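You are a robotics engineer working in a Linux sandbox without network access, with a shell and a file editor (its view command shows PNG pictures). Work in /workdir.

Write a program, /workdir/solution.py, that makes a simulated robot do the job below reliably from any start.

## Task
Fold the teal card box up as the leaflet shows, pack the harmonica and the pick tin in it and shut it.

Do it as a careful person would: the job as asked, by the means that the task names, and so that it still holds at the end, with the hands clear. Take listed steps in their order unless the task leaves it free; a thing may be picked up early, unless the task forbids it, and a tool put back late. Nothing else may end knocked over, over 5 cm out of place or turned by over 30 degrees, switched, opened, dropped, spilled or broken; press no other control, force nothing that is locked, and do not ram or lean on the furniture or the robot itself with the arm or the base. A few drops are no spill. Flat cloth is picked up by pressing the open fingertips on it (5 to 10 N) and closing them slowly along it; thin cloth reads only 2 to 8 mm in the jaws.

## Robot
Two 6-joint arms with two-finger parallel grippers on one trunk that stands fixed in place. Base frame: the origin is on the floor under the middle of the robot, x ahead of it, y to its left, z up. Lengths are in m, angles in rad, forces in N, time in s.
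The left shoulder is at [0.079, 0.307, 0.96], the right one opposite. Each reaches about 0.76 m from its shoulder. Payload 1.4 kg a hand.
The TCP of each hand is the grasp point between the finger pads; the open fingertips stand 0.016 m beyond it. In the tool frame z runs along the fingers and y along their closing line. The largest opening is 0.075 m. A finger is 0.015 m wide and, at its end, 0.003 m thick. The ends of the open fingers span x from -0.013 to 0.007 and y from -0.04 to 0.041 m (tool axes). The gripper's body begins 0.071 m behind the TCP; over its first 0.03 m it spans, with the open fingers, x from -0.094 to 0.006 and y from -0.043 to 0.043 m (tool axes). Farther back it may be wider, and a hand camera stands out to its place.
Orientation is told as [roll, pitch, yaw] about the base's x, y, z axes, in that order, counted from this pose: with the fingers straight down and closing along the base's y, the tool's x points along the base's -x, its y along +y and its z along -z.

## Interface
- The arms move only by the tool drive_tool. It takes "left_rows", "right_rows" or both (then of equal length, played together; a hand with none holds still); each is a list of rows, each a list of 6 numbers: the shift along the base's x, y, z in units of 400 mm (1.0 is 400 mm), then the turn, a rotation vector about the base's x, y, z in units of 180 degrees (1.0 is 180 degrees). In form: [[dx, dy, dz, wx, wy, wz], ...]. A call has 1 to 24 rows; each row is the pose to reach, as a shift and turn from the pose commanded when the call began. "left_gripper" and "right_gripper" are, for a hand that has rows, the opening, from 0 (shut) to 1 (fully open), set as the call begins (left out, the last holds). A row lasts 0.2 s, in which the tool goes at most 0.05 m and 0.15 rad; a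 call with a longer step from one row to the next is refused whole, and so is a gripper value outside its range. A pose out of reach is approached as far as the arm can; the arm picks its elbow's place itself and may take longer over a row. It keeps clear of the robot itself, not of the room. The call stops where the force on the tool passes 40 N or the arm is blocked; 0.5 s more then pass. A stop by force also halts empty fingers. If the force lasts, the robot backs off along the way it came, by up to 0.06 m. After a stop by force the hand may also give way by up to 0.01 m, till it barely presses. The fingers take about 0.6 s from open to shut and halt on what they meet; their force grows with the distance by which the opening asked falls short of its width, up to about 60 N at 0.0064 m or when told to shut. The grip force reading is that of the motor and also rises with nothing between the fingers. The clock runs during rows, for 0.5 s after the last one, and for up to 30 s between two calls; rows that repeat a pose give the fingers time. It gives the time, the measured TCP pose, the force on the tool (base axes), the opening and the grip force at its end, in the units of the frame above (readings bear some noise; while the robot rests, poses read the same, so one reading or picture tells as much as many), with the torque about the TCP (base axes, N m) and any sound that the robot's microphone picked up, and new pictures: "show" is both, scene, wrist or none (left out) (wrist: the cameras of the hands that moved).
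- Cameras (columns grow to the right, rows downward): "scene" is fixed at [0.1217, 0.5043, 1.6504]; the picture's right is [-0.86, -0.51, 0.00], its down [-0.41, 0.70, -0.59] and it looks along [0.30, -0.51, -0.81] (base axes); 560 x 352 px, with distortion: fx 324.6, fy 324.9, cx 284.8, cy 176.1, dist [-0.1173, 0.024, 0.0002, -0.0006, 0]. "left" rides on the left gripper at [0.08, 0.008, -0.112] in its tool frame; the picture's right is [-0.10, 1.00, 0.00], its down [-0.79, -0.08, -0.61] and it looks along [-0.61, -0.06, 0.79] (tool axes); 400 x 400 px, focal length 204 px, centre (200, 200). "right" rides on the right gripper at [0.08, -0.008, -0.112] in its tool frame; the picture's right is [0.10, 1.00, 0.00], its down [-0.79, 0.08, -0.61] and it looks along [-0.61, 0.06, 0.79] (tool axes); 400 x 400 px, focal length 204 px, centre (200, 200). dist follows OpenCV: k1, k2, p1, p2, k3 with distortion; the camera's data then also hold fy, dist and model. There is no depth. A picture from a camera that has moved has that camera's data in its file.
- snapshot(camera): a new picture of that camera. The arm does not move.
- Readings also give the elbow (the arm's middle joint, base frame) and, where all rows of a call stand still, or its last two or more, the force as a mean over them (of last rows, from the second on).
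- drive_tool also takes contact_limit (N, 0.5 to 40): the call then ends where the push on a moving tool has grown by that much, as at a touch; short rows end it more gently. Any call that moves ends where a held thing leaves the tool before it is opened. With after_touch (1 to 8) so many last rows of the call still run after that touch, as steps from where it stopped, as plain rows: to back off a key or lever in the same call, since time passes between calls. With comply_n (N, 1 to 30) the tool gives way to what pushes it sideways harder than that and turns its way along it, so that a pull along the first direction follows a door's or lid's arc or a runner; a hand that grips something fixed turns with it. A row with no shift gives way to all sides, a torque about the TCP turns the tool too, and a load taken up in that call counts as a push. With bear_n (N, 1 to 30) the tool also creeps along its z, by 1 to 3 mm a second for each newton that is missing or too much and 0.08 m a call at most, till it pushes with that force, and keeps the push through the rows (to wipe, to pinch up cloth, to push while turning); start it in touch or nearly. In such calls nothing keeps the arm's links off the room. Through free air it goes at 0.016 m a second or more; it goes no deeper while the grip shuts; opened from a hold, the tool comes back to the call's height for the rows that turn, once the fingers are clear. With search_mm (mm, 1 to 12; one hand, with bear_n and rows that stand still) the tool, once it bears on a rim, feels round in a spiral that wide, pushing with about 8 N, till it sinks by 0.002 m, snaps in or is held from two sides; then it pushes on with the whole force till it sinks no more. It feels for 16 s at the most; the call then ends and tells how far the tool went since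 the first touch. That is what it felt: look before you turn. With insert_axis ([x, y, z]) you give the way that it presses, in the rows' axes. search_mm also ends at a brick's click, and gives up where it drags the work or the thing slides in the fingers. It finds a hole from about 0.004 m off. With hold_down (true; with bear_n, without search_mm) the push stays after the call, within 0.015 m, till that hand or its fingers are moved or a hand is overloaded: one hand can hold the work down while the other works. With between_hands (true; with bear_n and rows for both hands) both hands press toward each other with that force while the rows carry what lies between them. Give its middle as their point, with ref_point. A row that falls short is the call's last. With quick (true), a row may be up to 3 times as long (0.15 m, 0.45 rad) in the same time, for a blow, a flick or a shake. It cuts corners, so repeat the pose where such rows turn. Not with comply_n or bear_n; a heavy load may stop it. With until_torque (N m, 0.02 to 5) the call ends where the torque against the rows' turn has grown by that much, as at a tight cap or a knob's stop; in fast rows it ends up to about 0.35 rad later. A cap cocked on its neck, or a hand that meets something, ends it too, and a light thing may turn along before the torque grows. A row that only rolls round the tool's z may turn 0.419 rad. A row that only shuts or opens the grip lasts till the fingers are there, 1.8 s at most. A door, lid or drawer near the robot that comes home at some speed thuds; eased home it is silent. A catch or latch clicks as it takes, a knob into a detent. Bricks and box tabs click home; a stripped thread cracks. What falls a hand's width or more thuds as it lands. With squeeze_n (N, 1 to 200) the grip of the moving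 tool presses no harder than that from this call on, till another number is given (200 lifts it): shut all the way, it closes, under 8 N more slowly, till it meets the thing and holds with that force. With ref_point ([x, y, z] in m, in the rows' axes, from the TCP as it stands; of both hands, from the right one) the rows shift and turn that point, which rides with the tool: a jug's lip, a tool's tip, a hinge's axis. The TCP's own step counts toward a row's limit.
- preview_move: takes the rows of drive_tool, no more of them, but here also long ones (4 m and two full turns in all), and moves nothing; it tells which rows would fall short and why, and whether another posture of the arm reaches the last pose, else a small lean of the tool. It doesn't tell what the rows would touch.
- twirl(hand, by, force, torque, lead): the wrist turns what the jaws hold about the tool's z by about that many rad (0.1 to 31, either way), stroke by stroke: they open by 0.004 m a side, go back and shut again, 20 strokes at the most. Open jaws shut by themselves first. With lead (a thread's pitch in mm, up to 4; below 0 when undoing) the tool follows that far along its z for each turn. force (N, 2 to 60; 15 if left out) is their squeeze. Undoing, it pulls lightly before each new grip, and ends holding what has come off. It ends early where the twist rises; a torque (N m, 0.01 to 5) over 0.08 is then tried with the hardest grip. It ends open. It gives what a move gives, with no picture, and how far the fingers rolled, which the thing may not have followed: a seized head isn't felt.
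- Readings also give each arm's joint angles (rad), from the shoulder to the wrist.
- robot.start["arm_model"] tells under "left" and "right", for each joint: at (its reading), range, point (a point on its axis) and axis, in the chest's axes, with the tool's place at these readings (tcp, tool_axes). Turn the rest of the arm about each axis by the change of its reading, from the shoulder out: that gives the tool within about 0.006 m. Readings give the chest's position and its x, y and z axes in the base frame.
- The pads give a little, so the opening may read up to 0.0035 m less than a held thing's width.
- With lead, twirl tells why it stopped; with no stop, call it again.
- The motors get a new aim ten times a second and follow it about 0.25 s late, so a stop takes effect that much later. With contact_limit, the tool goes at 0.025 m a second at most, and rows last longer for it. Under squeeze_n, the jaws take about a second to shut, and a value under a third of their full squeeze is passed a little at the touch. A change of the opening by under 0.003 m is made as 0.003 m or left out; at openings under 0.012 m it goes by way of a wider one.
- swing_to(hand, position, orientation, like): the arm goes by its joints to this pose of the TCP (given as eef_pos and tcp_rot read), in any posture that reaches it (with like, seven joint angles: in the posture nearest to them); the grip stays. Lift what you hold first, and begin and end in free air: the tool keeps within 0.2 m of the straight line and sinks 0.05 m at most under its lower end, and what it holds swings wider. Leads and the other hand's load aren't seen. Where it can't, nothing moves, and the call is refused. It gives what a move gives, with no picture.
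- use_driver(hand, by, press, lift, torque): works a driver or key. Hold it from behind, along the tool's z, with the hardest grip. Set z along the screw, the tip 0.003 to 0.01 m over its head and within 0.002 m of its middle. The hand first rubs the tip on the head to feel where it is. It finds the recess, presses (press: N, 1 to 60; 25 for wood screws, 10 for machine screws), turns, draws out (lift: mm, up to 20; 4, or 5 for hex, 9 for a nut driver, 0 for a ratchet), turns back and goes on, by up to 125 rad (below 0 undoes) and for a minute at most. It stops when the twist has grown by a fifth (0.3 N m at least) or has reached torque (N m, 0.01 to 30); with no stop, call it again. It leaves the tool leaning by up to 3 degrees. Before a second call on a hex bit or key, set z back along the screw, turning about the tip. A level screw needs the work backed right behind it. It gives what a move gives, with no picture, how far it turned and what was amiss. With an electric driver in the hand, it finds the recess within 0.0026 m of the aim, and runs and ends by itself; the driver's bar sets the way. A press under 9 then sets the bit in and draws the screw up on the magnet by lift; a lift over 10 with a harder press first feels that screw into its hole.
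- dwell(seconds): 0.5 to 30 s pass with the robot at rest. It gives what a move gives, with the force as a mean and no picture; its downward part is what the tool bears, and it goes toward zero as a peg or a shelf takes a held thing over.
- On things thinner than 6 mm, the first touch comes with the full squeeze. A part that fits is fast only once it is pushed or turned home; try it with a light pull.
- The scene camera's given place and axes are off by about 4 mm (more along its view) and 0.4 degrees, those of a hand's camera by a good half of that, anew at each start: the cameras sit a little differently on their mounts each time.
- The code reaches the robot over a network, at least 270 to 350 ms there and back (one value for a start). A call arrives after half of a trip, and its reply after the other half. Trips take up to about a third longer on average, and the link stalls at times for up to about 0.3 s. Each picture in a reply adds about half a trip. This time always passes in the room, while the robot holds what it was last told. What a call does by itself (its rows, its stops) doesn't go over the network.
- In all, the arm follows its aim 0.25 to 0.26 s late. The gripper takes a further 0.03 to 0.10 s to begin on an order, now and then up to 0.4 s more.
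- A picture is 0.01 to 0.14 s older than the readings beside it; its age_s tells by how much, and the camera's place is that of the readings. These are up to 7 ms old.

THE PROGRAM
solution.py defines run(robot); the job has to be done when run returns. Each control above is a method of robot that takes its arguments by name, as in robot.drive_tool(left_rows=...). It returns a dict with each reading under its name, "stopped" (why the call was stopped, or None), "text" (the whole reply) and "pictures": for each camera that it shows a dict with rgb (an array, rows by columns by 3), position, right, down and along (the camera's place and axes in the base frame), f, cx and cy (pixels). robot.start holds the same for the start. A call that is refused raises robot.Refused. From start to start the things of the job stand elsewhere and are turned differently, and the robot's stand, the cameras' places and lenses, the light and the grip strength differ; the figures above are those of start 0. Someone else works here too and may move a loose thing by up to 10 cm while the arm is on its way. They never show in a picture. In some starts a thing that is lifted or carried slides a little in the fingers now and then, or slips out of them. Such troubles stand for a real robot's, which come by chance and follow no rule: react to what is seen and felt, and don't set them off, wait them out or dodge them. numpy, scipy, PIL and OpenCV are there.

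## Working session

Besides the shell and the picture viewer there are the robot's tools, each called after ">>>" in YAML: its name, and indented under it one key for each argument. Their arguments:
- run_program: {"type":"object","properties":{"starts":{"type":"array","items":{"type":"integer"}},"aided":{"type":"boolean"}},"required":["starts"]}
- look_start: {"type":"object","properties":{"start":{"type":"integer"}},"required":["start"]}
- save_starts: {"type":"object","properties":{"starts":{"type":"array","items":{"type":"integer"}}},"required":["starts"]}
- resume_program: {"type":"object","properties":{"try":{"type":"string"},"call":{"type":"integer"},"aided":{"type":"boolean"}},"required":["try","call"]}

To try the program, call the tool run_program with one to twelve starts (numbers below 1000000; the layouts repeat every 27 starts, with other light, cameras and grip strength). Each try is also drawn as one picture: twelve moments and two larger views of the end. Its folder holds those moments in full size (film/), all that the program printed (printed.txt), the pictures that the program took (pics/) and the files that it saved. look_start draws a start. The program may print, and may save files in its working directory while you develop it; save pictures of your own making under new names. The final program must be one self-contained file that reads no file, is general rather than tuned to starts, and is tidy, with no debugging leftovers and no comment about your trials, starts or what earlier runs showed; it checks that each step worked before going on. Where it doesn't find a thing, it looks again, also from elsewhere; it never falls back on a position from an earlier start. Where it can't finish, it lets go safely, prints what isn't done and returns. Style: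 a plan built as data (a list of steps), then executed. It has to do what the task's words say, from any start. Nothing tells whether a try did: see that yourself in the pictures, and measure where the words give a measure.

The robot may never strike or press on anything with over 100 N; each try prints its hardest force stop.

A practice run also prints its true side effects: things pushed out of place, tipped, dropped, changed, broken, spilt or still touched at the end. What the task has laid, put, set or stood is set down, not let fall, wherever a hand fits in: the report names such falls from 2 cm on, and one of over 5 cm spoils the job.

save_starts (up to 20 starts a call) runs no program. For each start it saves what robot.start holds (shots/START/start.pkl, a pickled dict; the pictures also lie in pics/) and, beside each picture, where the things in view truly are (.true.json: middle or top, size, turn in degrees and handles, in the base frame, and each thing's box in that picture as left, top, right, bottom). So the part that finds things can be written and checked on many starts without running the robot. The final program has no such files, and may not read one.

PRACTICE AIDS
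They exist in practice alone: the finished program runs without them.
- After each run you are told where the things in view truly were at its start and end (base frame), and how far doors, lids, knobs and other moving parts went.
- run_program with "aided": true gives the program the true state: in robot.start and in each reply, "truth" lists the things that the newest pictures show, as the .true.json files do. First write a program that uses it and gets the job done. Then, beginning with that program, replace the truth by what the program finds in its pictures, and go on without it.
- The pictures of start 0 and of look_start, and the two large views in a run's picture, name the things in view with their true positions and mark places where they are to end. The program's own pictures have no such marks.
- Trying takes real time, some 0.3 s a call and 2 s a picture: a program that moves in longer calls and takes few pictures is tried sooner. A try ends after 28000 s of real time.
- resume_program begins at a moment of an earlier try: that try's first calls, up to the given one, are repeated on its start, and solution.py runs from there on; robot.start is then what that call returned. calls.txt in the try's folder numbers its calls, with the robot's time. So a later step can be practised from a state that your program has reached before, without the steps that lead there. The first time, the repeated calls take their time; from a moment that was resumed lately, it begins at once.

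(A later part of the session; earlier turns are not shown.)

```bash
cd /workdir; ls v; wc -l v/p[1-6]_*.py; cat v/mk; cat v/p5_steps.py
```

```text
L
S
T
bak1
bak2
crop.py
dev.py
e1.py
fin.py
final_103.py
final_112.py
final_118.py
g1.py
g2.py
h1.py
h2.py
h3.py
h4.py
h5.py
h6.py
h6_0.0.pkl
h6_1.0.pkl
h6a.txt
h7.py
lid.py
m.png
m1.png
mk
off.py
p1_arms.py
p2_card.py
p3_sight.py
p4_job.py
p5_steps.py
p6_plan.py
pm.py
spotfeat.pkl
spotmaps.pkl
spots.pkl
t1.py
t10.py
t11.py
t12.py
t13.py
t14.py
t15.py
t16.py
t17.py
t18.py
t19.py
t2.py
t20.py
t21.py
t22.py
t3.py
t4.py
t5.py
t6.py
t7.py
t7b.py
t8.py
t9.py
z1.py
  302 v/p1_arms.py
  108 v/p2_card.py
  319 v/p3_sight.py
  226 v/p4_job.py
  616 v/p5_steps.py
   86 v/p6_plan.py
 1657 total
#!/bin/bash
cd /workdir; cat v/p[1-6]_*.py v/dev.py > solution.py; [ -f v/exp.py ] && cat v/exp.py >> solution.py; echo "CFG.update($1)" >> solution.py; python3 -m py_compile solution.py


# ---------------------------------------------------------------- laying the blank in place

WORK_PLACE = vec([0.412, 0, -np.pi / 2])  # while the walls are folded
LID_PLACE = vec([0.365, 0, -np.pi / 2])  # while the lid's edges are folded and the box is packed
SHUT_PLACE = vec([0.385, -0.02, 0])  # while the lid is shut
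PRESS_SPOTS = [vec([side * x, y, 0]) / 1000 for side in (-1, 1)
               for x, y in ((111, -82), (110, 80), (99, 164), (55, -135), (45, 226))]


def find_blank(job):
    views = job.survey()
    guesses = [search(views, flat_blank(0.45, 0, 0), 0.25, range(yaw, yaw + 60, 4)) for yaw in range(0, 360, 60)]
    job.box = max(guesses, key=lambda guess: sum(fit_camera(view, guess, True).merit for view in views))
    names = job.calibrate(views + job.calibration_views())
    if min(map(names.count, HANDS)) < 4:
        job.box = None


def feel_blank(job):
    """Presses on the flat blank, since pictures alone tell the fingertips' height only roughly."""
    def at(hand, height, force=0):
        return Pose(job.near_blank(hand, 0, 55, height), FACING @ tool(hand, 18, 90), vec([0, 0, -force]))

    job.move({hand: [at(hand, 90), at(hand, 25)] for hand in HANDS}, dict.fromkeys(HANDS, 0), step=0.045)
    job.move({hand: [at(hand, 0), at(hand, 0, 12)] for hand in HANDS}, step=0.012, hold=2)
    job.touches = {hand: job.reading for hand in HANDS if abs(job.true_pose(hand).point[2] - PRESSED) < 0.016}
    job.move({hand: job.risen(hand) for hand in HANDS})
    job.adjust()


def on_blank(place, point):
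    return on_table(place) + turn([0, 0, place[2]]) @ point


def next_place(place, share=1):
    """Where one stroke, or a share of it, takes the blank on its way to the work place."""
    middle = on_blank(place, BLANK_MIDDLE)
    middle = middle + (on_blank(WORK_PLACE, BLANK_MIDDLE) - middle) * share
    yaw = place[2] + np.clip(wrap(WORK_PLACE[2] - place[2], 2 * np.pi), -0.75, 0.75) * share
    return np.r_[(middle - turn([0, 0, yaw]) @ BLANK_MIDDLE)[:2], yaw]


def to_shoulder(hand, point):
    return vec([0.06, -0.3 * SIDE[hand]]) - point[:2]


def heading_of(direction):
    return np.degrees(np.arctan2(direction[1], direction[0]))


def reaching(hand, point, force=NO_FORCE):
    """A fingertip pose that comes easily to an arm."""
    toward = to_shoulder(hand, point)
    lean = np.interp(norm(toward), (0.35, 0.58), (15, 33))
    return Pose(point, leaning(toward, lean) @ level_tool(heading_of(toward)), force)


def plan_stroke(place):
    """The two fingertips' tracks for the longest stroke that both arms can make."""
    for share in (1.2, 1, 0.8, 0.6, 0.4, 0.25):
        places = [next_place(place, share * k / 4) for k in range(5)]
        tracks = [vec([on_blank(p, spot) for p in places]) for spot in PRESS_SPOTS]
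        usable = {hand: [track for track in tracks if track[:, 0].min() > 0.305 and norm(track[-1] - track[0]) < 0.15
                         and max(norm(to_shoulder(hand, point)) for point in track) < 0.575] for hand in HANDS}
        pairs = [(left, right) for left in usable['left'] for right in usable['right']
                 if (left - right)[:, 1].min() > 0.11 and norm(left - right).min() > 0.17]
        if pairs:
            return dict(zip(HANDS, max(pairs, key=lambda pair: (pair[0] - pair[1])[:, 1].min())))
    raise Hitch('the blank is out of reach')


def slide_blank(job):
    """Slides the blank toward the work place under two fingertips pressed on its small panels."""
    tracks, press = plan_stroke(job.box[:3]), vec([0, 0, -5])
    for hand, track in tracks.items():
        tracks[hand] = track - unit(track[1] - track[0]) * min(0.008, 0.1 * norm(track[-1] - track[0]))
    job.move({hand: [reaching(hand, track[0] + [0, 0, z]) for z in (0.06, 0.01)] for hand, track in tracks.items()},
             dict.fromkeys(HANDS, 0), step=0.045)
    job.move({hand: [reaching(hand, track[0], press)] for hand, track in tracks.items()}, step=0.007)
    job.move({hand: [reaching(hand, b, press + 2.5 * unit(b - a)) for a, b in zip(track, track[1:])]
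              for hand, track in tracks.items()}, step=0.015)
    job.settle(*HANDS)
    before, after = vec([tracks[hand][0] for hand in HANDS]), vec([job.aim[hand].point for hand in HANDS])
    job.move({hand: job.risen(hand, 0.05) for hand in HANDS})
    change = 0.8 * wrap(heading_of(after[0] - after[1]) - heading_of(before[0] - before[1]))
    centre = before.mean(0) + 0.8 * (after - before).mean(0) + rot_z(change) @ (on_table(job.box) - before.mean(0))
    job.box[:3] = centre[0], centre[1], job.box[2] + np.radians(change)


def lies_at(job, place, shift=0.014, degrees=5):
    return norm(job.box[:2] - place[:2]) < shift and abs(wrap(np.degrees(job.box[2] - place[2]))) < degrees


# ---------------------------------------------------------------- the walls

SHUT_EAR = 74


def pressing(job, x, y, force, rot):
    """The way down onto the flat card, to hold it there."""
    return [job.at(x, y, z, rot) for z in (75, 14, 0)] + [job.at(x, y, 0, rot, (0, 0, -force))]


def shift_box(job, place):
    """Slides the open box back to a place under two fingertips pressed on its base."""
    def ways():
        return {hand: pressing(job, SIDE[hand] * 54, 0, 5, tool(hand, 20, 90)) for hand in HANDS}

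    job.move(ways(), dict.fromkeys(HANDS, 0))
    start = job.box[:3].copy()
    change = np.r_[place[:2] - start[:2], wrap(place[2] - start[2], 2 * np.pi)]
    for share in (0.5, 1.05):
        job.box[:3] = start + change * share
        job.move({hand: way[-1:] for hand, way in ways().items()}, step=0.015)
    job.settle(*HANDS)
    job.move({hand: job.risen(hand) for hand in HANDS})


def either(panels, *angles):
    return [dict(zip(panels, np.atleast_1d(option))) for option in angles]


def fold_side(job, hand):
    """Pries a side's edge off the table, gets under it and folds it well over, as card springs back."""
    side, other, panel = SIDE[hand], OTHER[hand], hand + ' side'
    finger, start = fingertip(-side * 0.5), job.angle(hand + ' side')

    def at(x, z, lean, outward=0, upward=0):
        return job.at(side * x, 0, z, tool(hand, lean, 90), (side * outward, 0, upward), finger)

    def arc(angle, radius, lean, along=0, inward=0):
        c, s = cos_sin(angle)
        return at(86.5 + radius * c, radius * s, lean, -inward * c - along * s, along * c - inward * s)

    job.move({other: pressing(job, -side * 20, 0, 17, tool(other, 25, 80)), hand: [at(150, 70, 12), at(148, 25, 12)]},
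             {other: 0, hand: 0.5})
    if start < 9:
        job.go(hand, at(147, 8, 8), at(146, 0, 8), at(146, 0, 8, 0, -7), step=0.02)
        held_at = job.true_pose(other).point
        job.go(hand, at(132, 0, 8, -13, -7), step=0.012)
        job.go(hand, arc(5, 45, 8, 3, 13), arc(15, 45, 8, 4.5, 13), arc(28, 45, 8, 5.5, 13), step=0.025)
        for lift in (7, 8.5, 10):
            if job.tip(hand, finger)[2] < 22:
                job.go(hand, arc(28, 45, 8, lift, 13))
        job.box[:2] += (job.true_pose(other).point - held_at)[:2]  # the prying has slid the blank a little
        job.go(hand, arc(25, 47, 8), at(150, 30, 15))
    job.go(hand, at(149, 10, 25), at(148, 0, 25), at(146, 0, 25, 0, -3), at(130, 0, 25, -4, -2), step=0.015)
    job.go(hand, arc(15, 44, 25, 2.5, 4), arc(30, 44, 35, 2.5, 2), arc(50, 43, 40, 2.5), step=0.02)
    end = job.bends[panel] = min(168, job.bends[panel] + (87 - start) / 0.7) if start > 74 else 160
    job.go(hand, *[arc(angle, radius, 40, 2.5)
                   for angle, radius in ((70, 41), (90, 39), (110, 38), (130, 38), (end, 38))])
    job.steer({hand: unit(job.aim[hand].force)})
    job.grip({hand: 0.5}, hold=8)
    job.go(hand, arc(125, 40, 40), arc(95, 40, 40), arc(70, 43, 40), at(130, 45, 35), at(135, 85, 25))
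    job.go(other, *job.risen(other))


def fold_ear(job, hand, ear):
    """Takes an ear between the fingers and swings it well past square."""
    side, end = SIDE[hand], -1 if 'front' in ear else 1
    hinge, start = 86.5 + 22 / np.tan(np.radians(job.angle(hand + ' side'))), job.angle(ear)

    def at(angle, z=22, hand_angle=None):
        c, s = cos_sin(angle)
        hand_angle = angle if hand_angle is None else hand_angle
        lean = np.interp(hand_angle, (20, 60), (0, 20)) if end < 0 else np.interp(hand_angle, (100, 150), (24, 0))
        rot = rot_z(side * end * hand_angle) @ rot_x(end * lean) @ tool(hand, roll=90 - 90 * end)
        return job.at(side * (hinge - 36 * s), end * (53.3 + 36 * c), z, rot)

    first = max(start, 22) if end < 0 else start
    job.go(hand, at(start, 80, first), at(start, 22, first), grip=0.6)
    job.go(hand, at(first), grip=0.07, hold=2)
    job.go(hand, *[at(angle) for angle in np.linspace(first, 150, 7)[1:]])
    job.grip({hand: 0}, hold=10)
    job.go(hand, *[at(angle) for angle in np.linspace(150, 92, 4)[1:]], grip=0.15)
    job.go(hand, at(92, 80), grip=0.4)


def ears_of(hand):
    return hand + ' front ear', hand + ' back ear'


EARS = [ear for hand in HANDS for ear in ears_of(hand)]


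def fold_ears(job):
    """Folds in one side's ears that are still out; tells how all four should then stand."""
    out = {hand: [ear for ear in ears_of(hand) if job.angle(ear) < SHUT_EAR] for hand in HANDS}
    hand = max(HANDS, key=lambda hand: len(out[hand]))
    other = OTHER[hand]
    job.go(other, *pressing(job, SIDE[other] * 50, -16, 14, tool(other, 18, 90)), grip=0)
    for ear in out[hand]:
        fold_ear(job, hand, ear)
    job.go(other, *job.risen(other))
    return [{ear: 85 if ear in out[hand] else job.angle(ear) for ear in EARS}]


def tilt_box(job, wall, grasp, angles, slide, place):
    """Holds the box by both sides and tilts it over a wall, so that the table folds that wall up."""
    y, depth, lean = grasp

    def on_side(hand, radius):
        angle = job.angle(hand + ' side')
        c, s = cos_sin(angle)
        rot = rot_y(SIDE[hand] * (90 - angle)) @ rot_x(lean) @ tool(hand)
        return job.at(SIDE[hand] * (86.5 + radius * c), y, radius * s, rot)

    job.move({hand: [on_side(hand, 90), on_side(hand, depth)] for hand in HANDS}, dict.fromkeys(HANDS, 0.4))
    job.grip(dict.fromkeys(HANDS, 0), hold=4)
    held, axes = dict(job.aim), job.axes()
    crease = on_blank(job.box, vec([*PANELS[wall].crease, 0]) / 1000)

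    def tilted(hand, angle):
        change = turn(axes[:, 0] * np.radians(angle) * -PANELS[wall].axis[0])
        shift = axes @ [0, -slide * min(1, 1.5 * angle / angles[-1]), 5] / 1000
        return Pose(crease + shift + change @ (held[hand].point - crease), change @ held[hand].rot)

    job.move({hand: [tilted(hand, angle) for angle in angles] for hand in HANDS}, hold=8, carrying=True)
    back = {hand: [tilted(hand, angle) for angle in angles[-3:0:-1]] for hand in HANDS}
    job.box = refolded(np.r_[place, job.box[3:]], {hand + ' side': 89 for hand in HANDS})
    job.move({hand: back[hand] + [on_side(hand, depth + 4), on_side(hand, depth)] for hand in HANDS}, carrying=True)
    job.grip(dict.fromkeys(HANDS, 0.4))
    job.move({hand: [on_side(hand, 90)] for hand in HANDS})


def start_front_wall(job):
    tilt_box(job, 'front wall', (-8, 14, -8), (5, 15, 25, 35, 45, 52), 0, WORK_PLACE)


FRONT = ['front wall', 'wall top', 'inner wall']
ROLL_X, ROLL_OPENING = 21, 0.72
CREASED = either(FRONT, (52, 42, 8), (52, 38, 28), (45, 5, 5))
LEVEL = (90, 75, 15)  # the angles at which the inner wall lies level over the ears


def on_inner_wall(job, angles, force=0, gap=0, opening=ROLL_OPENING):
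    """The right hand with one finger on the inner wall's outer face, the other out in front."""
    slopes = np.cumsum(angles)
    y, z = vec(cos_sin(slopes)) @ [47.3, 6.7, 36]
    inward = vec(cos_sin(slopes[-1])[::-1])
    tilt, lean = np.interp(slopes[-1], (150, 185), (24, 0)), np.interp(slopes[-1], (150, 200), (30, 24))
    return job.at(ROLL_X, *[-56.5 - y, z] - (1 + gap) * inward, rot_x(tilt) @ tool('right', lean, 90, 90),
                  (0, *force * inward), fingertip(-opening))


def push_inner_wall(job):
    """Holds the base, raises the front wall and pushes the inner wall over until it is about level."""
    rot, angles = tool('right', 42, 88, 90), vec([job.angle(panel) for panel in FRONT])

    def arc(angle, radius, force=0, spot=TIP):
        c, s = cos_sin(angle)
        return job.at(ROLL_X, -56.5 - radius * c, radius * s, rot, (0, force * s, force * c), spot)

    job.move({'left': pressing(job, -32, 20, 18, tool('left', 24, 100, 58)),
              'right': [job.at(90, -150, 115, rot), job.at(ROLL_X, -168, 95, rot)]}, dict.fromkeys(HANDS, 0))
    if sum(angles) < 60:
        job.go('right', job.at(ROLL_X, -166, 16, rot), arc(14, 98, 2), arc(30, 92, 3), arc(50, 88, 2), arc(70, 88, 1),
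               arc(80, 90, 1), step=0.025)
        job.go('right', arc(78, 90, spot=fingertip(-ROLL_OPENING)), grip=ROLL_OPENING)
        angles = vec([72, 5, 5])
    upright = [90, *angles[1:]]
    job.go('right', on_inner_wall(job, angles, gap=5), grip=ROLL_OPENING)
    job.go('right', *[on_inner_wall(job, way, 1) for way in np.linspace(angles, upright, 3)],
           *[on_inner_wall(job, way, 3.5) for way in np.linspace(upright, LEVEL, 6)[1:]], step=0.01, hold=1)


def crease_and_leave(job):
    """Presses the wall top's crease in and lets the wall spring back; tells how it may then stand."""
    job.go('right', on_inner_wall(job, LEVEL, 13), step=0.01, hold=4)
    job.go('right', on_inner_wall(job, LEVEL), on_inner_wall(job, (90, 50, 5)), on_inner_wall(job, (65, 45, 5), gap=8))
    job.go('right', *job.risen('right', 0.12))
    job.go('left', *job.risen('left'))
    return CREASED


def crease_wall_top(job):
    push_inner_wall(job)
    return crease_and_leave(job)


def press_tabs_home(job):
    """The right hand's pinch holds the tabs over their slots, and eases while the left presses on the wall top."""
    rot, clicks = tool('left', 35, 90), job.clicks
    for shift in (4, 11, -3):
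        job.grip({'right': 0})
        y = job.tip('right')[1] + shift
        job.go('left', *[job.at(x, y, z, rot) for x, z in ((-76, 72), (-62, 56), (-62, 49))], step=0.02)
        for force in (10, 22):
            if job.tip('left')[2] > 41:
                job.go('left', job.at(-62, y, 48, rot, (0, 0, -force)), step=0.015, hold=2)
< truncated lines 366-393 >
...b.go('right', *job.risen('right', 0.09))


def start_back_wall(job):
    """Folds the back wall up, and presses down the inner wall, which the tilt can lift a little."""
    tilt_box(job, 'back wall', (25, 20, 53), (7, 16, 26, 36, 46, 56, 66), 45, LID_PLACE)
    for way in (((75, 0), (56, 0), (49, 0)), ((48, 15),), ((48, 0), (75, 0))):
        job.move({hand: [job.at(SIDE[hand] * 56, -53, z, tool(hand, 25, 90), (0, 0, -force)) for z, force in way]
                  for hand in HANDS}, dict.fromkeys(HANDS, 0), step=0.02, hold=1)


BACK = ['back wall', 'lid']


# ---------------------------------------------------------------- the lid

def behind(slope, radius, above=0):
    """Y and Z of a point on, or above, the back wall and lid as they lie open at a slope."""
    c, s = cos_sin(slope)
    return 56.7 + radius * c - above * s, radius * s + above * c


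def fold_wing(job, hand):
    """One hand presses the lid on the table while the other sweeps its wing flat."""
    side, other, slope = SIDE[hand], OTHER[hand], job.angle('back wall')
    wing, y = hand + ' lid wing', 168

    def on_lid(angle, above=0, force=0):
        lid_y, lid_z = behind(angle, 85)
        return job.at(side * 5, lid_y, lid_z + 1 + above, tool(other, 27, 55), (0, 0, -force))

    def at(x, y, z, lean, force=NO_FORCE):
        return job.at(side * x, y, z, tool(hand, lean, 78), force)

    def arc(angle, radius, lean, force=0):
        c, s = cos_sin(angle)
        return at(82 + radius * c, y, radius * s + 2, lean, (-side * force * s, 0, force * c))

    job.go(hand, at(170, y, 100, 45), at(150, y, 45, 45), at(106, y, 5, 45), grip=0, step=0.04)
    job.go(other, on_lid(slope, 80), on_lid(slope, 5), grip=0)
    job.move({other: [on_lid(slope / 2, 0, 2), on_lid(0, 0, 5), on_lid(0, 0, 17)],
              hand: [at(100, y, 6, 45), at(100, y, 8, 45, (-side * 2, 0, 0.5))]}, step=0.02)
    job.go(hand, arc(35, 28, 45, 3.5), arc(65, 26, 42, 4), arc(95, 24, 37, 4.5),
           at(66, y, 23, 35, (-side * 5, 0, -1.5)), step=0.02, hold=1)
    job.steer({hand: unit(job.aim[hand].force)})
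    job.go(hand, arc(152, 28, 35, 8), arc(176, 29, 35, 12), step=0.02, hold=2)
    job.go(hand, *[arc(angle, 33, 35) for angle in (165, 140, 110, 80)], at(110, y, 60, 35), at(135, y - 20, 120, 35))
    job.go(other, on_lid(0), on_lid(slope / 2), on_lid(slope, 5), on_lid(slope, 90))


def take_front_wall(job, hand, x, lean):
    rot = tool(hand, lean, 90, 90)
    job.go(hand, job.at(SIDE[hand] * x, -53.2, 95, rot), job.at(SIDE[hand] * x, -53.2, 26, rot), grip=0.45)
    job.grip({hand: 0}, hold=4)


def leave_front_wall(job, hand):
    job.go(hand, job.aim[hand]._replace(force=NO_FORCE))
    job.grip({hand: 0.45})
    job.go(hand, *job.risen(hand, 0.095))


def fold_flap(job):
    """Raises the lid by its flap, and turns the flap down between the fingers."""
    rot = tool('left', 35, 90, 90)
    slope = job.angle('back wall') + 0.75 * job.angle('lid')

    def hook(angle, force, below=22, beyond=0, opening=0.8):
        y, z = behind(angle, 188)
        return job.at(-30, y + beyond, z - below, rot_x(np.interp(angle, (45, 80), (10, 0))) @ rot,
                      (0, -force, 0), fingertip(opening))

    def bent(angle, fold, depth=16):
        c, s = cos_sin(fold)
        return job.at(-30, *behind(angle, 150 + depth * c, depth * s), rot_x(angle - 90 + fold) @ rot)

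    job.go('left', job.at(-150, 60, 170, tool('left', 35, 85, 45)), step=0.045)
    take_front_wall(job, 'right', 50, 44)
    job.go('right', job.aim['right']._replace(force=vec([0, 0, -3])))
    job.go('left', hook(slope, 0, -45, 16), hook(slope, 0, 22, 16), grip=0.8)
    job.go('left', *map(hook, np.linspace(slope + 2, 86, 5), (3.5, 2.5, 1.5, 1, 1)), step=0.02)
    for opening in (0.55, 0.3, 0):
        job.go('left', hook(86, 1, opening=opening), grip=opening)
    is_held = job.width('left') > THICKNESS / 2
    if is_held:
        job.go('left', *[bent(np.interp(fold, (0, 80), (86, 55)), fold) for fold in np.linspace(0, 115, 6)], hold=6)
        job.go('left', bent(48, 90), bent(48, 60))
        job.grip({'left': 0.3})
        job.go('left', bent(48, 60, 70))
    job.go('left', job.at(-120, 70, 190, tool('left', 25, 85, 70)))
    leave_front_wall(job, 'right')
    return None if is_held else either(BACK, (35, 8))


def move_box(job, place):
    """Takes the box by its front wall and sets it down at a place."""
    job.step_aside('right')
    take_front_wall(job, 'left', 20, 22)
    start, held = job.box[:3].copy(), job.aim['left']
    way = []
    for share, lift in ((0, 0.003), (0.33, 0.003), (0.67, 0.003), (1, 0.003), (1, 0)):
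        change = turn([0, 0, wrap(place[2] - start[2], 2 * np.pi) * share])
        centre = on_table(start + (place - start) * share, lift)
        way.append(Pose(centre + change @ (held.point - on_table(start)), change @ held.rot))
    job.go('left', *way, step=0.02, carrying=True)
    job.box[:3] = place
    leave_front_wall(job, 'left')
    job.go('left', *job.risen('left', 0.15))


def shut_lid(job):
    """The left hand brings the lid over and down while the right one tucks its flap in.

    One left finger lies on the lid; the other backs the back wall against the push on the flap.
    """
    x, finger, right_rot = 50, fingertip(-1.08), rot_x(49) @ tool('right', roll=-90)
    wall, lid, errors = job.angle('back wall'), job.angle('lid'), dict.fromkeys(HANDS, 0)

    def right_at(x, y, z, force=NO_FORCE):
        return job.at(*vec([x, y, z]) - errors['right'], right_rot, force)

    def on_lid(wall, lid, force=0, gap=0, radius=72):
        c, s = cos_sin(wall + lid)
        point = vec(behind(wall, 46.9)) + vec([c, s]) * radius + vec([s, -c]) * (1 + gap)
        lean = np.interp(wall + lid, (40, 60, 120), (44, 50, 50))
        return job.at(*np.r_[x, point] - errors['left'], rot_x(-lean) @ tool('left', 5, 90, 90),
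                      (0, -force * s, force * c), finger)

    def astride(lid, push, press, gap=0):
        lean = 90 - lid + np.degrees(np.arcsin((12 * cos_sin(lid)[1] + 0.5) / 78))
        return job.at(*vec([x, 57.5 + gap, 35]) - errors['left'], rot_x(-lean) @ tool('left', 5, 90, 90),
                      (0, -push, -press), fingertip(1))

    def on_flap(lid, fold, radius, force=0, gap=0):
        (c, s), (flap_c, flap_s) = cos_sin(lid), cos_sin(lid + fold - 90)
        crease = vec([56.7 - 103.2 * s, 47.3 + 103.2 * c])
        along, outward = -vec([flap_c, flap_s]), vec([-flap_s, flap_c])
        return right_at(x, *crease + along * radius + outward * (2 + gap), (0, *-force * outward))

    def tuck(lid, fold, radius, push, press):
        flap = on_flap(lid, fold, radius, max(2.5, norm(job.aim['right'].force)))
        job.move({'left': [astride(lid, push, press)], 'right': [flap]}, step=0.015, hold=1)
        job.steer({'right': unit(flap.force)}, most=5, beyond=0.003)

    behind_lid = on_lid(wall, lid, gap=22, radius=120)
    job.move({'left': [behind_lid._replace(point=on_table(behind_lid.point, 0.18))],
              'right': [right_at(86.5, -40, 120)]}, {'left': 1, 'right': 0}, hold=1)
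    errors['right'] = job.sight_error('right')
    errors['left'] = errors['right'] * [1, 1, 0]
    job.go('right', right_at(86.5, -14, 60), right_at(86.5, -14, 48), right_at(86.5, -14, 48, (1, 0, -14)))
    job.go('left', behind_lid, on_lid(wall, lid, gap=14))
    job.go('left', *[on_lid(angle, lid, 1.5) for angle in np.linspace(wall + 5, 90, 4)], step=0.02)
    over = [on_lid(90, angle, 4, radius=radius) for angle, radius in ((15, 72), (30, 68), (42, 64)) if angle > lid]
    job.go('left', *over, astride(47, 2, 2, gap=4), astride(48, 5, 2), step=0.012, hold=2)
    _, y, z = job.tip('left', fingertip(1))
    if abs(57.5 - y) > 20 or z > 48:
        raise Hitch('the finger has not come to rest on the back wall')
    errors['left'][1] = 57.5 - y
    job.go('left', astride(48, 0.5, 1.5))
    job.go('right', right_at(86.5, -14, 48), right_at(88, -26, 58), right_at(100, -85, 85), right_at(x, -85, 120),
           on_flap(46, 59, 18, gap=12))
    job.move({'left': [astride(50, 0.5, 1)], 'right': [on_flap(50, 70, 22, 2.5)]}, step=0.015)
    for stage in ((53, 88, 27, 1.5, 1), (57, 108, 29, 2.7, 1), (64, 110, 29, 2.7, 1.5), (75, 106, 22, 2.7, 2.5)):
        tuck(*stage)
    job.move({'left': [astride(78, 0, 3)], 'right': [right_at(x, -75, 66)]}, step=0.015)
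    job.move({'left': [astride(88, 0, 4)], 'right': [right_at(70, -70, 76), right_at(84, -36, 72)]}, step=0.015)
    job.move({'left': [astride(88, 0, 0)], 'right': [right_at(84, -36, 48), right_at(84, -36, 48, (0, 0, -13))]},
             step=0.012, hold=2)
    job.go('right', right_at(84, -36, 48), right_at(84, -60, 70), right_at(84, -90, 80))
    job.go('left', *[astride(angle, 0, 0, gap) for angle, gap in ((84, 4), (66, 6), (48, 10))],
           on_lid(70, 40, gap=20), step=0.02)
    job.move({hand: job.risen(hand, 0.17) for hand in HANDS})


# ---------------------------------------------------------------- the harmonica and the pick tin

Grasp = namedtuple('Grasp', 'rot heading lean opening')


def footprint(name, thing):
    """Points along a thing's middle line; it covers half its width around them."""
    kind = KINDS[name]
    return thing.xy + np.outer(np.linspace(-0.5, 0.5, 5) * (kind.length - kind.width), cos_sin(thing.heading))


def clearance(job, name, thing):
    """How far a thing lies from the blank's whole course and from where the hands will work."""
    places = [job.box[:3]]
    for _ in range(5):
        places += [next_place(places[-1], share) for share in (0.25, 0.5, 0.75, 1)]
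    points = footprint(name, thing)
    course = np.concatenate([(EDGE[::4] @ turn([0, 0, place[2]]).T)[:, :2] + place[:2] for place in places])
    return min(norm(course - points[:, None]).min(), abs(points[:, 1]).min() - 0.19) - KINDS[name].width / 2


def obstacles(job, name):
    """Points over which a finger cannot come down: the box's raised panels and the other thing."""
    card = placed(panel_frames(job.box), EDGE, EDGE_OWNER)
    ring = vec(cos_sin(np.arange(0, 360, 20))).T
    others = [point + ring * KINDS[other].width / 2
              for other, thing in job.things.items() if other != name for point in footprint(other, thing)]
    return np.concatenate([card[card[:, 2] > TABLE + 0.008, :2], *others])


def grasp_for(job, name, thing):
    """The best way to take a thing across its width: upright, and with room for the fingers."""
    kind, options, around = KINDS[name], [], obstacles(job, name)
    toward = to_shoulder(kind.hand, thing.xy)
    is_round = kind.length == kind.width
    for heading in heading_of(toward) + np.arange(-75, 76, 15) if is_round else thing.heading + vec([0, 180]):
        fingers = thing.xy + np.outer((1, -1), cos_sin(heading + 90)) * (kind.width / 2 + 0.008)
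        room = norm(around - fingers[:, None]).min(initial=0.025)
        for lean in range(0, 50, 5):
            rot = leaning(toward, lean) @ level_tool(heading)
            joints, miss = job.arm[kind.hand].solve(Pose(on_table(thing.xy, 0.004), rot))
            cost = miss * 2e4 + lean + 100 * abs(rot[2, 1]) + 3 * abs(joints[5]) - 2000 * room
            options.append((cost, Grasp(rot, heading, lean, min(kind.width + 0.008 + 0.8 * room, MAX_OPENING))))
            if miss < 1e-4:
                break
    return min(options, key=lambda option: option[0])[1]


def take(job, name):
    """Grasps a thing, looking at it once more from close by."""
    kind = KINDS[name]
    hand = kind.hand
    job.step_aside(OTHER[hand])
    for _ in range(4):
        thing = job.things[name]
        grasp = grasp_for(job, name, thing)
        job.go(hand, *[Pose(on_table(thing.xy, z), grasp.rot) for z in (0.13, 0.075)], grip=1, step=0.045)
        job.find(name, near=thing)
        seen = job.things[name]
        if norm(seen.xy - thing.xy) < 0.02 and abs(wrap(seen.heading - thing.heading, 180)) < 15:
            break
    thing = job.things[name]
    grasp = grasp_for(job, name, thing)
    lowest = 0.004 + abs(grasp.rot[2, 1]) * grasp.opening / 2
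    job.go(hand, *[Pose(on_table(thing.xy, z), grasp.rot) for z in (0.06, 0.04, 0.025, 0.012, lowest)],
           grip=grasp.opening / MAX_OPENING, step=0.02)
    if job.true_pose(hand).point[2] > TABLE + lowest + 0.009:
        raise Hitch('the fingers did not get down beside the ' + name)
    job.grip({hand: 0}, hold=4)
    job.handled.add(name)
    if not kind.least_width < job.width(hand) < kind.width + 0.004:
        raise Hitch('the fingers missed the ' + name)
    return grasp


def carry(job, name, goal, lift):
    """Takes a thing over to a place and sets it down there, or else puts it back."""
    kind = KINDS[name]
    hand, grasp, thing = kind.hand, take(job, name), job.things[name]
    held, width, along = job.true_pose(hand), job.width(hand), vec([*cos_sin(grasp.heading), 0])
    foot = on_table(held.point + along * (along @ (on_table(thing.xy) - held.point)))
    spot, level = TIP + (foot - held.point) @ held.rot, turn(along * np.arcsin(held.rot[2, 1])) @ grasp.rot
    easy = heading_of(to_shoulder(hand, (thing.xy + goal.xy) / 2))
    swivel = wrap(goal.heading - easy) - wrap(grasp.heading - easy)

    def on_way(share, height, force=0):
        return Pose(on_table(foot[:2] + (goal.xy - foot[:2]) * share, height), rot_z(swivel * share) @ level,
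                    vec([0, 0, -force]), spot)

    def set_down(start, end):
        job.go(hand, *[on_way(share, lift) for share in (start, 0.5, end)], carrying=True)
        if job.width(hand) < kind.least_width:
            raise Hitch(f'the {name} slipped out')
        job.go(hand, on_way(end, 0.009), on_way(end, 0, 1.5), step=0.012, carrying=True)
        return job.true_pose(hand, spot).point[2] < TABLE + 0.012

    job.things[name] = goal if set_down(0, 1) or not set_down(1, 0) else thing
    job.grip({hand: (width + 0.009) / MAX_OPENING})
    job.go(hand, *job.risen(hand, 0.09))
    job.find(name, near=job.things[name])


def set_aside(job, name):
    """Lays a thing beside the work place, out of the blank's way."""
    y, thing = -SIDE[KINDS[name].hand], job.whereabouts(name)
    spots = [Thing(vec([x, y * far]), 180) for x in (0.4, 0.44) for far in (0.25, 0.28, 0.31, 0.34)]
    spot = max(spots, key=lambda s: min(clearance(job, name, s), 0.05) - 0.05 * norm(s.xy - thing.xy))
    carry(job, name, spot, 0.015)


def pack(job, name):
    if grasp_for(job, name, job.whereabouts(name)).lean > 15:
        set_aside(job, name)
    x, y, heading = KINDS[name].in_box
    carry(job, name, Thing(on_blank(job.box, vec([x, y, 0]) / 1000)[:2], heading + np.degrees(job.box[2])), 0.064)


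def is_packed(job, name):
    if name not in job.things:
        return False
    x, y, _ = vec([job.in_box(on_table(point)) for point in footprint(name, job.things[name])]).T
    half = KINDS[name].width * 500
    return abs(x).max() + half < 80 and y.min() - half > -44 and y.max() + half < 56
```

```bash
cd /workdir; cat v/p6_plan.py
```

```text
# ---------------------------------------------------------------- the plan

# outcomes: the angles that a try may leave, the one intended first; place: where the box has to lie for it
Step = namedtuple('Step', 'name act is_done outcomes place tries', defaults=((), None, 5))


def folded(panels, least, most=180):
    return lambda job: all(least <= job.angle(panel) <= most for panel in panels)


def is_clear(job, name):
    return name in job.things and clearance(job, name, job.things[name]) > 0.015


def is_creased(job):
    return job.angle('front wall') > 40 and job.angle('wall top') + job.angle('inner wall') > 30


def is_locked(job):
    return is_standing(job.box) and job.clicks > 0


PLAN = [
    Step('find the blank', find_blank, lambda job: job.box is not None, None),
    Step('feel the blank', feel_blank, lambda job: len(job.touches) == len(HANDS)),
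    *[Step(f'find the {name}', partial(Job.find, name=name), lambda job, name=name: name in job.things, None)
      for name in KINDS],
    *[Step(f'clear the {name} away', partial(set_aside, name=name), partial(is_clear, name=name)) for name in KINDS],
    Step('lay the blank in place', slide_blank, partial(lies_at, place=WORK_PLACE), tries=12),
    *[Step(f'fold the {hand} side up', partial(fold_side, hand=hand), folded([hand + ' side'], 81),
           either([hand + ' side', *ears_of(hand)], (85, -10, -10), (55, 0, 0)), WORK_PLACE) for hand in HANDS],
    Step('fold the ears in', fold_ears, folded(EARS, SHUT_EAR),
         [dict.fromkeys(ears_of(hand), 85) for hand in HANDS], WORK_PLACE, 7),
    Step('start the front wall', start_front_wall, folded(['front wall'], 15), either(FRONT, (24, 1, 1)), WORK_PLACE),
    Step('fold the wall top over', crease_wall_top, is_creased, CREASED, WORK_PLACE),
    Step('lock the inner wall', lock_front_wall, is_locked,
         [LOCKED, *CREASED, *either(FRONT, (52, 52, 58))], WORK_PLACE),
    Step('fold the back wall up', start_back_wall, folded(['back wall'], 18), either(BACK, (23, 5))),
    *[Step(f'fold the {hand} wing', partial(fold_wing, hand=hand), folded([hand + ' lid wing'], 88),
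           either([hand + ' lid wing'], 94, 60), LID_PLACE) for hand in HANDS],
    Step('fold the lid flap', fold_flap, folded(['lid flap'], 45),
         either(BACK + ['lid flap'], (35, 8, 58), (35, 8, 20), (45, 25, 58)), LID_PLACE),
    *[Step(f'pack the {name}', partial(pack, name=name), partial(is_packed, name=name), tries=6) for name in KINDS],
    Step('turn the box', partial(move_box, place=SHUT_PLACE), partial(lies_at, place=SHUT_PLACE)),
    Step('shut the lid', shut_lid, folded(BACK, 82, 100),
         either(BACK + ['lid flap'], (89, 92, 88), (47, 45, 62), (85, 75, 95), (45, 25, 58))),
]


def attempt(job, step, act):
    """Does one thing for a step, lets go if it goes wrong, and looks at what has come of it."""
    outcomes = step.outcomes
    try:
        outcomes = act(job) or outcomes
    except (Hitch, job.robot.Refused) as trouble:
        print(f'{step.name}: {trouble}')
        job.let_go()
    if outcomes is not None:
        job.look(outcomes)


def carry_out(job, step):
    """Tries a step until its check holds; tells whether it does."""
    for _ in range(step.tries):
        if step.is_done(job):
            return True
        if step.place is not None and not lies_at(job, step.place, 0.025, 10):
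            attempt(job, step._replace(outcomes=()), partial(shift_box, place=step.place))
        attempt(job, step, step.act)
    return step.is_done(job)


def run(robot):
    job, left_to_do = Job(robot), list(PLAN)
    try:
        while left_to_do and carry_out(job, left_to_do[0]):
            del left_to_do[0]
    except (Hitch, robot.Refused) as trouble:
        print(f'{left_to_do[0].name}: {trouble}')
    if left_to_do:
        job.let_go()
        print('Not done:', '; '.join(step.name for step in left_to_do))
    else:
        print('The box is folded, packed and shut.')
```

```bash
cd /workdir; sed -n 275,312p v/p5_steps.py; cat v/p4_job.py
```

```text
    return CREASED


def crease_wall_top(job):
    push_inner_wall(job)
    return crease_and_leave(job)


def press_tabs_home(job):
    """The right hand's pinch holds the tabs over their slots, and eases while the left presses on the wall top."""
    rot, clicks = tool('left', 35, 90), job.clicks
    for shift in (4, 11, -3):
        job.grip({'right': 0})
        y = job.tip('right')[1] + shift
        job.go('left', *[job.at(x, y, z, rot) for x, z in ((-76, 72), (-62, 56), (-62, 49))], step=0.02)
        for force in (10, 22):
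            if job.tip('left')[2] > 41:
                job.go('left', job.at(-62, y, 48, rot, (0, 0, -force)), step=0.015, hold=2)
        job.grip({'right': 0.165})
        job.go('left', job.at(-62, y, 48, rot), job.at(-76, y, 72, rot))
        if job.clicks > clicks:
            break


def lock_front_wall(job):
    """Rolls the inner wall down over the ears, pinches it to the front wall and presses its tabs home."""
    beside = job.at(-130, -30, 110, tool('left', 35, 90))
    if is_standing(job.box):
        job.go('left', beside, grip=0)
        take_front_wall(job, 'right', ROLL_X, 24)
    else:
        push_inner_wall(job)
        if job.tip('right', fingertip(-ROLL_OPENING))[2] > 55:
            return crease_and_leave(job)
        holding = tool('left', 24, 100, 58)
        job.go('left', job.at(-32, 20, 0, holding), job.at(-42, 22, 14, holding), job.at(-72, 22, 58, holding), beside)
        for fold, force, opening in ((10, 7, 0.68), (25, 7, 0.6), (42, 6, 0.5), (55, 5, 0.4), (70, 4, 0.28)):
            pose = on_inner_wall(job, (90, 92, fold), opening=opening)


# ---------------------------------------------------------------- what the robot knows

def level_tool(heading):
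    """Fingers straight down, the hand's camera standing out toward a heading."""
    c, s = cos_sin(heading)
    return vec([[c, s, 0], [s, -c, 0], [0, 0, -1]])


def tool(hand, lean=0, to=0, roll=0):
    """A hand's orientation in the box frame.

    Its camera stands toward the bearing `roll` and its wrist leans toward the bearing `to`.
    Bearing 0 is the box's front, and 90 the hand's own side.
    """
    return leaning(rot_z(to * SIDE[hand]) @ [0, -1, 0], lean) @ level_tool(roll * SIDE[hand] - 90)


def on_table(xy, height=0):
    return vec([xy[0], xy[1], TABLE + height])


FACING = rot_z(-90)  # the box frame's axes when the box's front faces the robot
SURVEY = {hand: Pose(on_table((0.41, -0.2 * SIDE[hand]), 0.22), FACING @ tool(hand, 5, 0, 10)) for hand in HANDS}
ASIDE = {hand: Pose(on_table((0.32, -0.34 * SIDE[hand]), 0.18), DOWN) for hand in HANDS}
# x, y, roll
LOOKOUTS = [(0.41, 0.24, 10), (0.49, 0.22, 0), (0.4, 0.3, 50), (0.36, 0.15, -20), (0.4, 0.06, 0), (0.52, 0.33, 20)]
# lean, to, roll, and the fingertips' place: ahead of the box, to the hand's side of it, above it
CALIBRATION = [(15, 40, 0, -40, 20, 95), (25, 70, 60, 0, 50, 75), (25, 60, 110, 0, 50, 65),
               (30, 90, 30, -40, 60, 105), (8, 40, 60, -40, 70, 65), (20, 20, -50, -50, 10, 75)]
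PRESSED = TABLE - 0.001  # the height of TIP when the shut fingers press on the flat blank
# seen: the camera's pose that fits the view, if the blank lies as in the state
Sighting = namedtuple('Sighting', 'view state seen weight')


class Job(Hands):
    """The hands, together with what the cameras have shown of the box and the things."""

    def __init__(self, robot):
        super().__init__(robot)
        self.box = None
        self.things = {}
        self.handled = set()  # things that may have rolled over in slipping
        self.bends = {}  # how far each side was last bent over
        self.scene_change = np.zeros(6)
        self.sightings = []
        self.touches = {}  # for each hand, a reading at which it pressed on the flat blank

    def angle(self, panel):
        return np.degrees(self.box[SLOT[panel]])

    def axes(self):
        return turn([0, 0, self.box[2]])

    def at(self, x, y, z, rot, force=NO_FORCE, spot=TIP):
        """The pose that is given in the box frame."""
        axes = self.axes()
        return Pose(on_table(self.box) + axes @ [x, y, z] / 1000, axes @ rot, axes @ force, spot)

    def in_box(self, point):
        return (point - on_table(self.box)) @ self.axes() * 1000

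    def tip(self, hand, spot=TIP):
        return self.in_box(self.true_pose(hand, spot).point)

    def go(self, hand, *way, grip=None, **options):
        self.move({hand: way}, None if grip is None else {hand: grip}, **options)

    def corrected(self, view, offset, mount):
        """A hand camera's true pose, by its arm's joint offsets and its place on the mount."""
        change, shift = self.arm[view.name].correction(read_joints(view.reading, view.name), offset)
        place = view.given.place + read_pose(view.reading, view.name).rot @ mount
        return Camera(change @ place + shift, change @ view.given.axes)

    def correct(self, view):
        if view.name == 'scene':
            shift, change = self.scene_change[:3], turn(self.scene_change[3:])
            view.camera = Camera(view.given.place + shift, change @ view.given.axes)
        else:
            view.camera = self.corrected(view, self.arm[view.name].offset, self.arm[view.name].mount)
        return view

    def view(self, camera):
        return self.correct(View(camera, self.call('snapshot', camera=camera)['pictures'][camera], self.reading))

    def survey(self):
        """Pictures of the whole table, from both hands and from the fixed camera."""
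        for hand in HANDS:
            self.swing(hand, SURVEY[hand])
        self.grip(dict.fromkeys(HANDS, 0), hold=1)
        return [self.view(camera) for camera in (*HANDS, 'scene')]

    def near_blank(self, hand, ahead, aside, above):
        """A point near the middle of the blank as it was found, but within easy reach of both hands."""
        centre = np.clip(self.box[:2], (0.41, -0.05), (0.45, 0.05))
        return on_table(centre + vec([ahead, -aside * SIDE[hand]]) / 1000, above / 1000)

    def calibration_views(self):
        views = []
        for hand in HANDS:
            self.swing(OTHER[hand], ASIDE[OTHER[hand]])
            for lean, to, roll, *place in CALIBRATION:
                if self.swing(hand, Pose(self.near_blank(hand, *place), FACING @ tool(hand, lean, to, roll))):
                    views.append(self.view(hand))
        self.swing('right', ASIDE['right'])
        return views + [self.view('scene')]

    def calibrate(self, views):
        """Calibrates the arms by views of the flat blank; tells the cameras of those that fit."""
        for rough in (True, False):
            self.sightings = []
            for view in map(self.correct, views):
                result = fit_camera(view, self.box, rough)
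                if result.share > 0.7:
                    slack = np.repeat((1e-4, 1e-4) if view.name == 'scene' else (0.0016, 0.005), 3)
                    covariance = np.linalg.inv(result.information[-6:, -6:] * 4) + np.diag(slack ** 2)
                    weight = np.linalg.cholesky(np.linalg.inv(covariance)).T
                    self.sightings.append(Sighting(view, result.state, result.cameras[0], weight))
            self.adjust()
        return [sighting.view.name for sighting in self.sightings if norm(self.sighting_error(sighting)) < 8]

    def sighting_error(self, sighting):
        view, state, seen, weight = sighting
        change, camera = turn([0, 0, self.box[2] - state[2]]), self.correct(view).camera
        place, axes = change @ (seen.place - on_table(state)) + on_table(self.box), change @ seen.axes
        shift = camera.place - place + (camera.axes[:, 2] - axes[:, 2]) * view.lever()
        return weight @ np.r_[shift, turn_of(camera.axes @ axes.T)]

    def adjust(self):
        """Finds the arms' joint offsets and the flat blank's place that fit all sightings and touches."""
        start = self.box[:3].copy()
        spread = np.r_[0.05, 0.05, 0.1, ([0.025] * 6 + [0.0025] * 3) * 2, [0.003] * 3, [0.005] * 3]

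        def adopt(unknowns):
            self.box[:3] = start + unknowns[:3]
            for hand, part in zip(HANDS, unknowns[3:21].reshape(2, 9)):
                self.arm[hand].offset, self.arm[hand].mount = part[:6], part[6:]
            self.scene_change = unknowns[21:]

        def misfit(unknowns):
            adopt(unknowns)
            heights = vec([self.true_pose(hand, reading=reading).point[2] for hand, reading in self.touches.items()])
            return np.concatenate([unknowns / spread, (heights - PRESSED) / 0.0005,
                                   *map(self.sighting_error, self.sightings)])

        adopt(least_squares(misfit, np.zeros(len(spread)), x_scale=0.01, loss='soft_l1', f_scale=2).x)
        self.aim = {hand: self.true_pose(hand) for hand in HANDS}

    def step_aside(self, hand):
        self.go(hand, self.risen(hand, 0.13)[1], ASIDE[hand], step=0.045)

    def stand_back(self, ahead):
        """Takes both hands to where their cameras see the box from either side."""
        centre = np.clip(self.box[:2], (0.36, -0.1), (0.45, 0.1))
        poses = {hand: Pose(on_table(centre + (ahead, 0) - SIDE[hand] * vec([0.03, 0.09]), 0.18),
                            FACING @ tool(hand, 25, 80, 70)) for hand in HANDS}
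        with suppress(Hitch):
            self.move({hand: [self.risen(hand, 0.11)[1], poses[hand]] for hand in HANDS}, dict.fromkeys(HANDS, 0),
                      step=0.045, hold=1)
        for hand in sorted(self.adrift):
            self.swing(hand, poses[hand])

    def look(self, outcomes=()):
        """Finds the box again and sees which of some outcomes, each a set of angles, has come about."""
        for ahead, span, turns in ((0.03, 0.05, range(-12, 13, 3)), (0.0, 0.2, range(-60, 61, 4)),
                                   (0.06, 0.25, range(-180, 180, 4))):
            self.stand_back(ahead)
            views = [self.view(camera) for camera in HANDS]
            if self.track(views, outcomes, span, turns) > 0.75:
                return
        raise Hitch('the box cannot be made out')

    def track(self, views, outcomes, span, turns):
        result = recognise(views, self.box, outcomes, span, turns)
        if result.share > 0.75:
            self.box = result.state
        return result.share

    def sight_error(self, hand):
        """By how much a hand, as its camera sees the box from there, is off its reckoned place by the box."""
        view, tip = self.view(hand), self.true_pose(hand).point
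        result = fit_camera(view, self.box, True)
        seen = result.cameras[0].place + result.cameras[0].axes @ view.camera.axes.T @ (tip - view.camera.place)
        error = (seen - on_table(result.state)) @ turn([0, 0, result.state[2]]) * 1000 - self.in_box(tip)
        return error * (result.share > 0.7 and norm(error) < 15)

    def spot(self, name, hand, centre, span):
        view, looks = self.view(hand), KINDS[name].looks
        for look in looks if name in self.handled else looks[:1]:
            score, thing = spot_thing(view, look, centre, span)
            if score > look.least_score:
                self.things[name] = thing
                return True
        return False

    def find(self, name, near=None):
        """Looks for a thing: from where its hand is, if it should lie near, and then from elsewhere."""
        own = KINDS[name].hand
        if near is not None and self.spot(name, own, near.xy, 0.12):
            return
        for hand in (own, OTHER[own]):
            self.step_aside(OTHER[hand])
            self.go(hand, self.risen(hand, 0.18)[1], grip=0)
            for x, y, roll in LOOKOUTS:
                point = on_table((x, -y * SIDE[hand]), 0.2)
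                if (self.swing(hand, Pose(point, FACING @ tool(hand, 10, 20, roll)))
                        and self.spot(name, hand, vec([0.39, -0.23 * SIDE[hand]]), 0.26)):
                    return
        self.things.pop(name, None)
        raise Hitch(f'the {name} is not to be seen')

    def whereabouts(self, name):
        if name not in self.things:
            self.find(name)
        return self.things[name]

    def let_go(self):
        """Eases off, opens the fingers and takes both hands up."""
        for attempt in (partial(self.move, {hand: self.risen(hand)[:1] for hand in HANDS}),
                        partial(self.grip, {hand: min(1, self.width(hand) / MAX_OPENING + 0.35) for hand in HANDS}),
                        partial(self.move, {hand: self.risen(hand, 0.13) for hand in HANDS})):
            try:
                attempt()
            except (Hitch, self.robot.Refused):
                self.adrift.update(HANDS)
```

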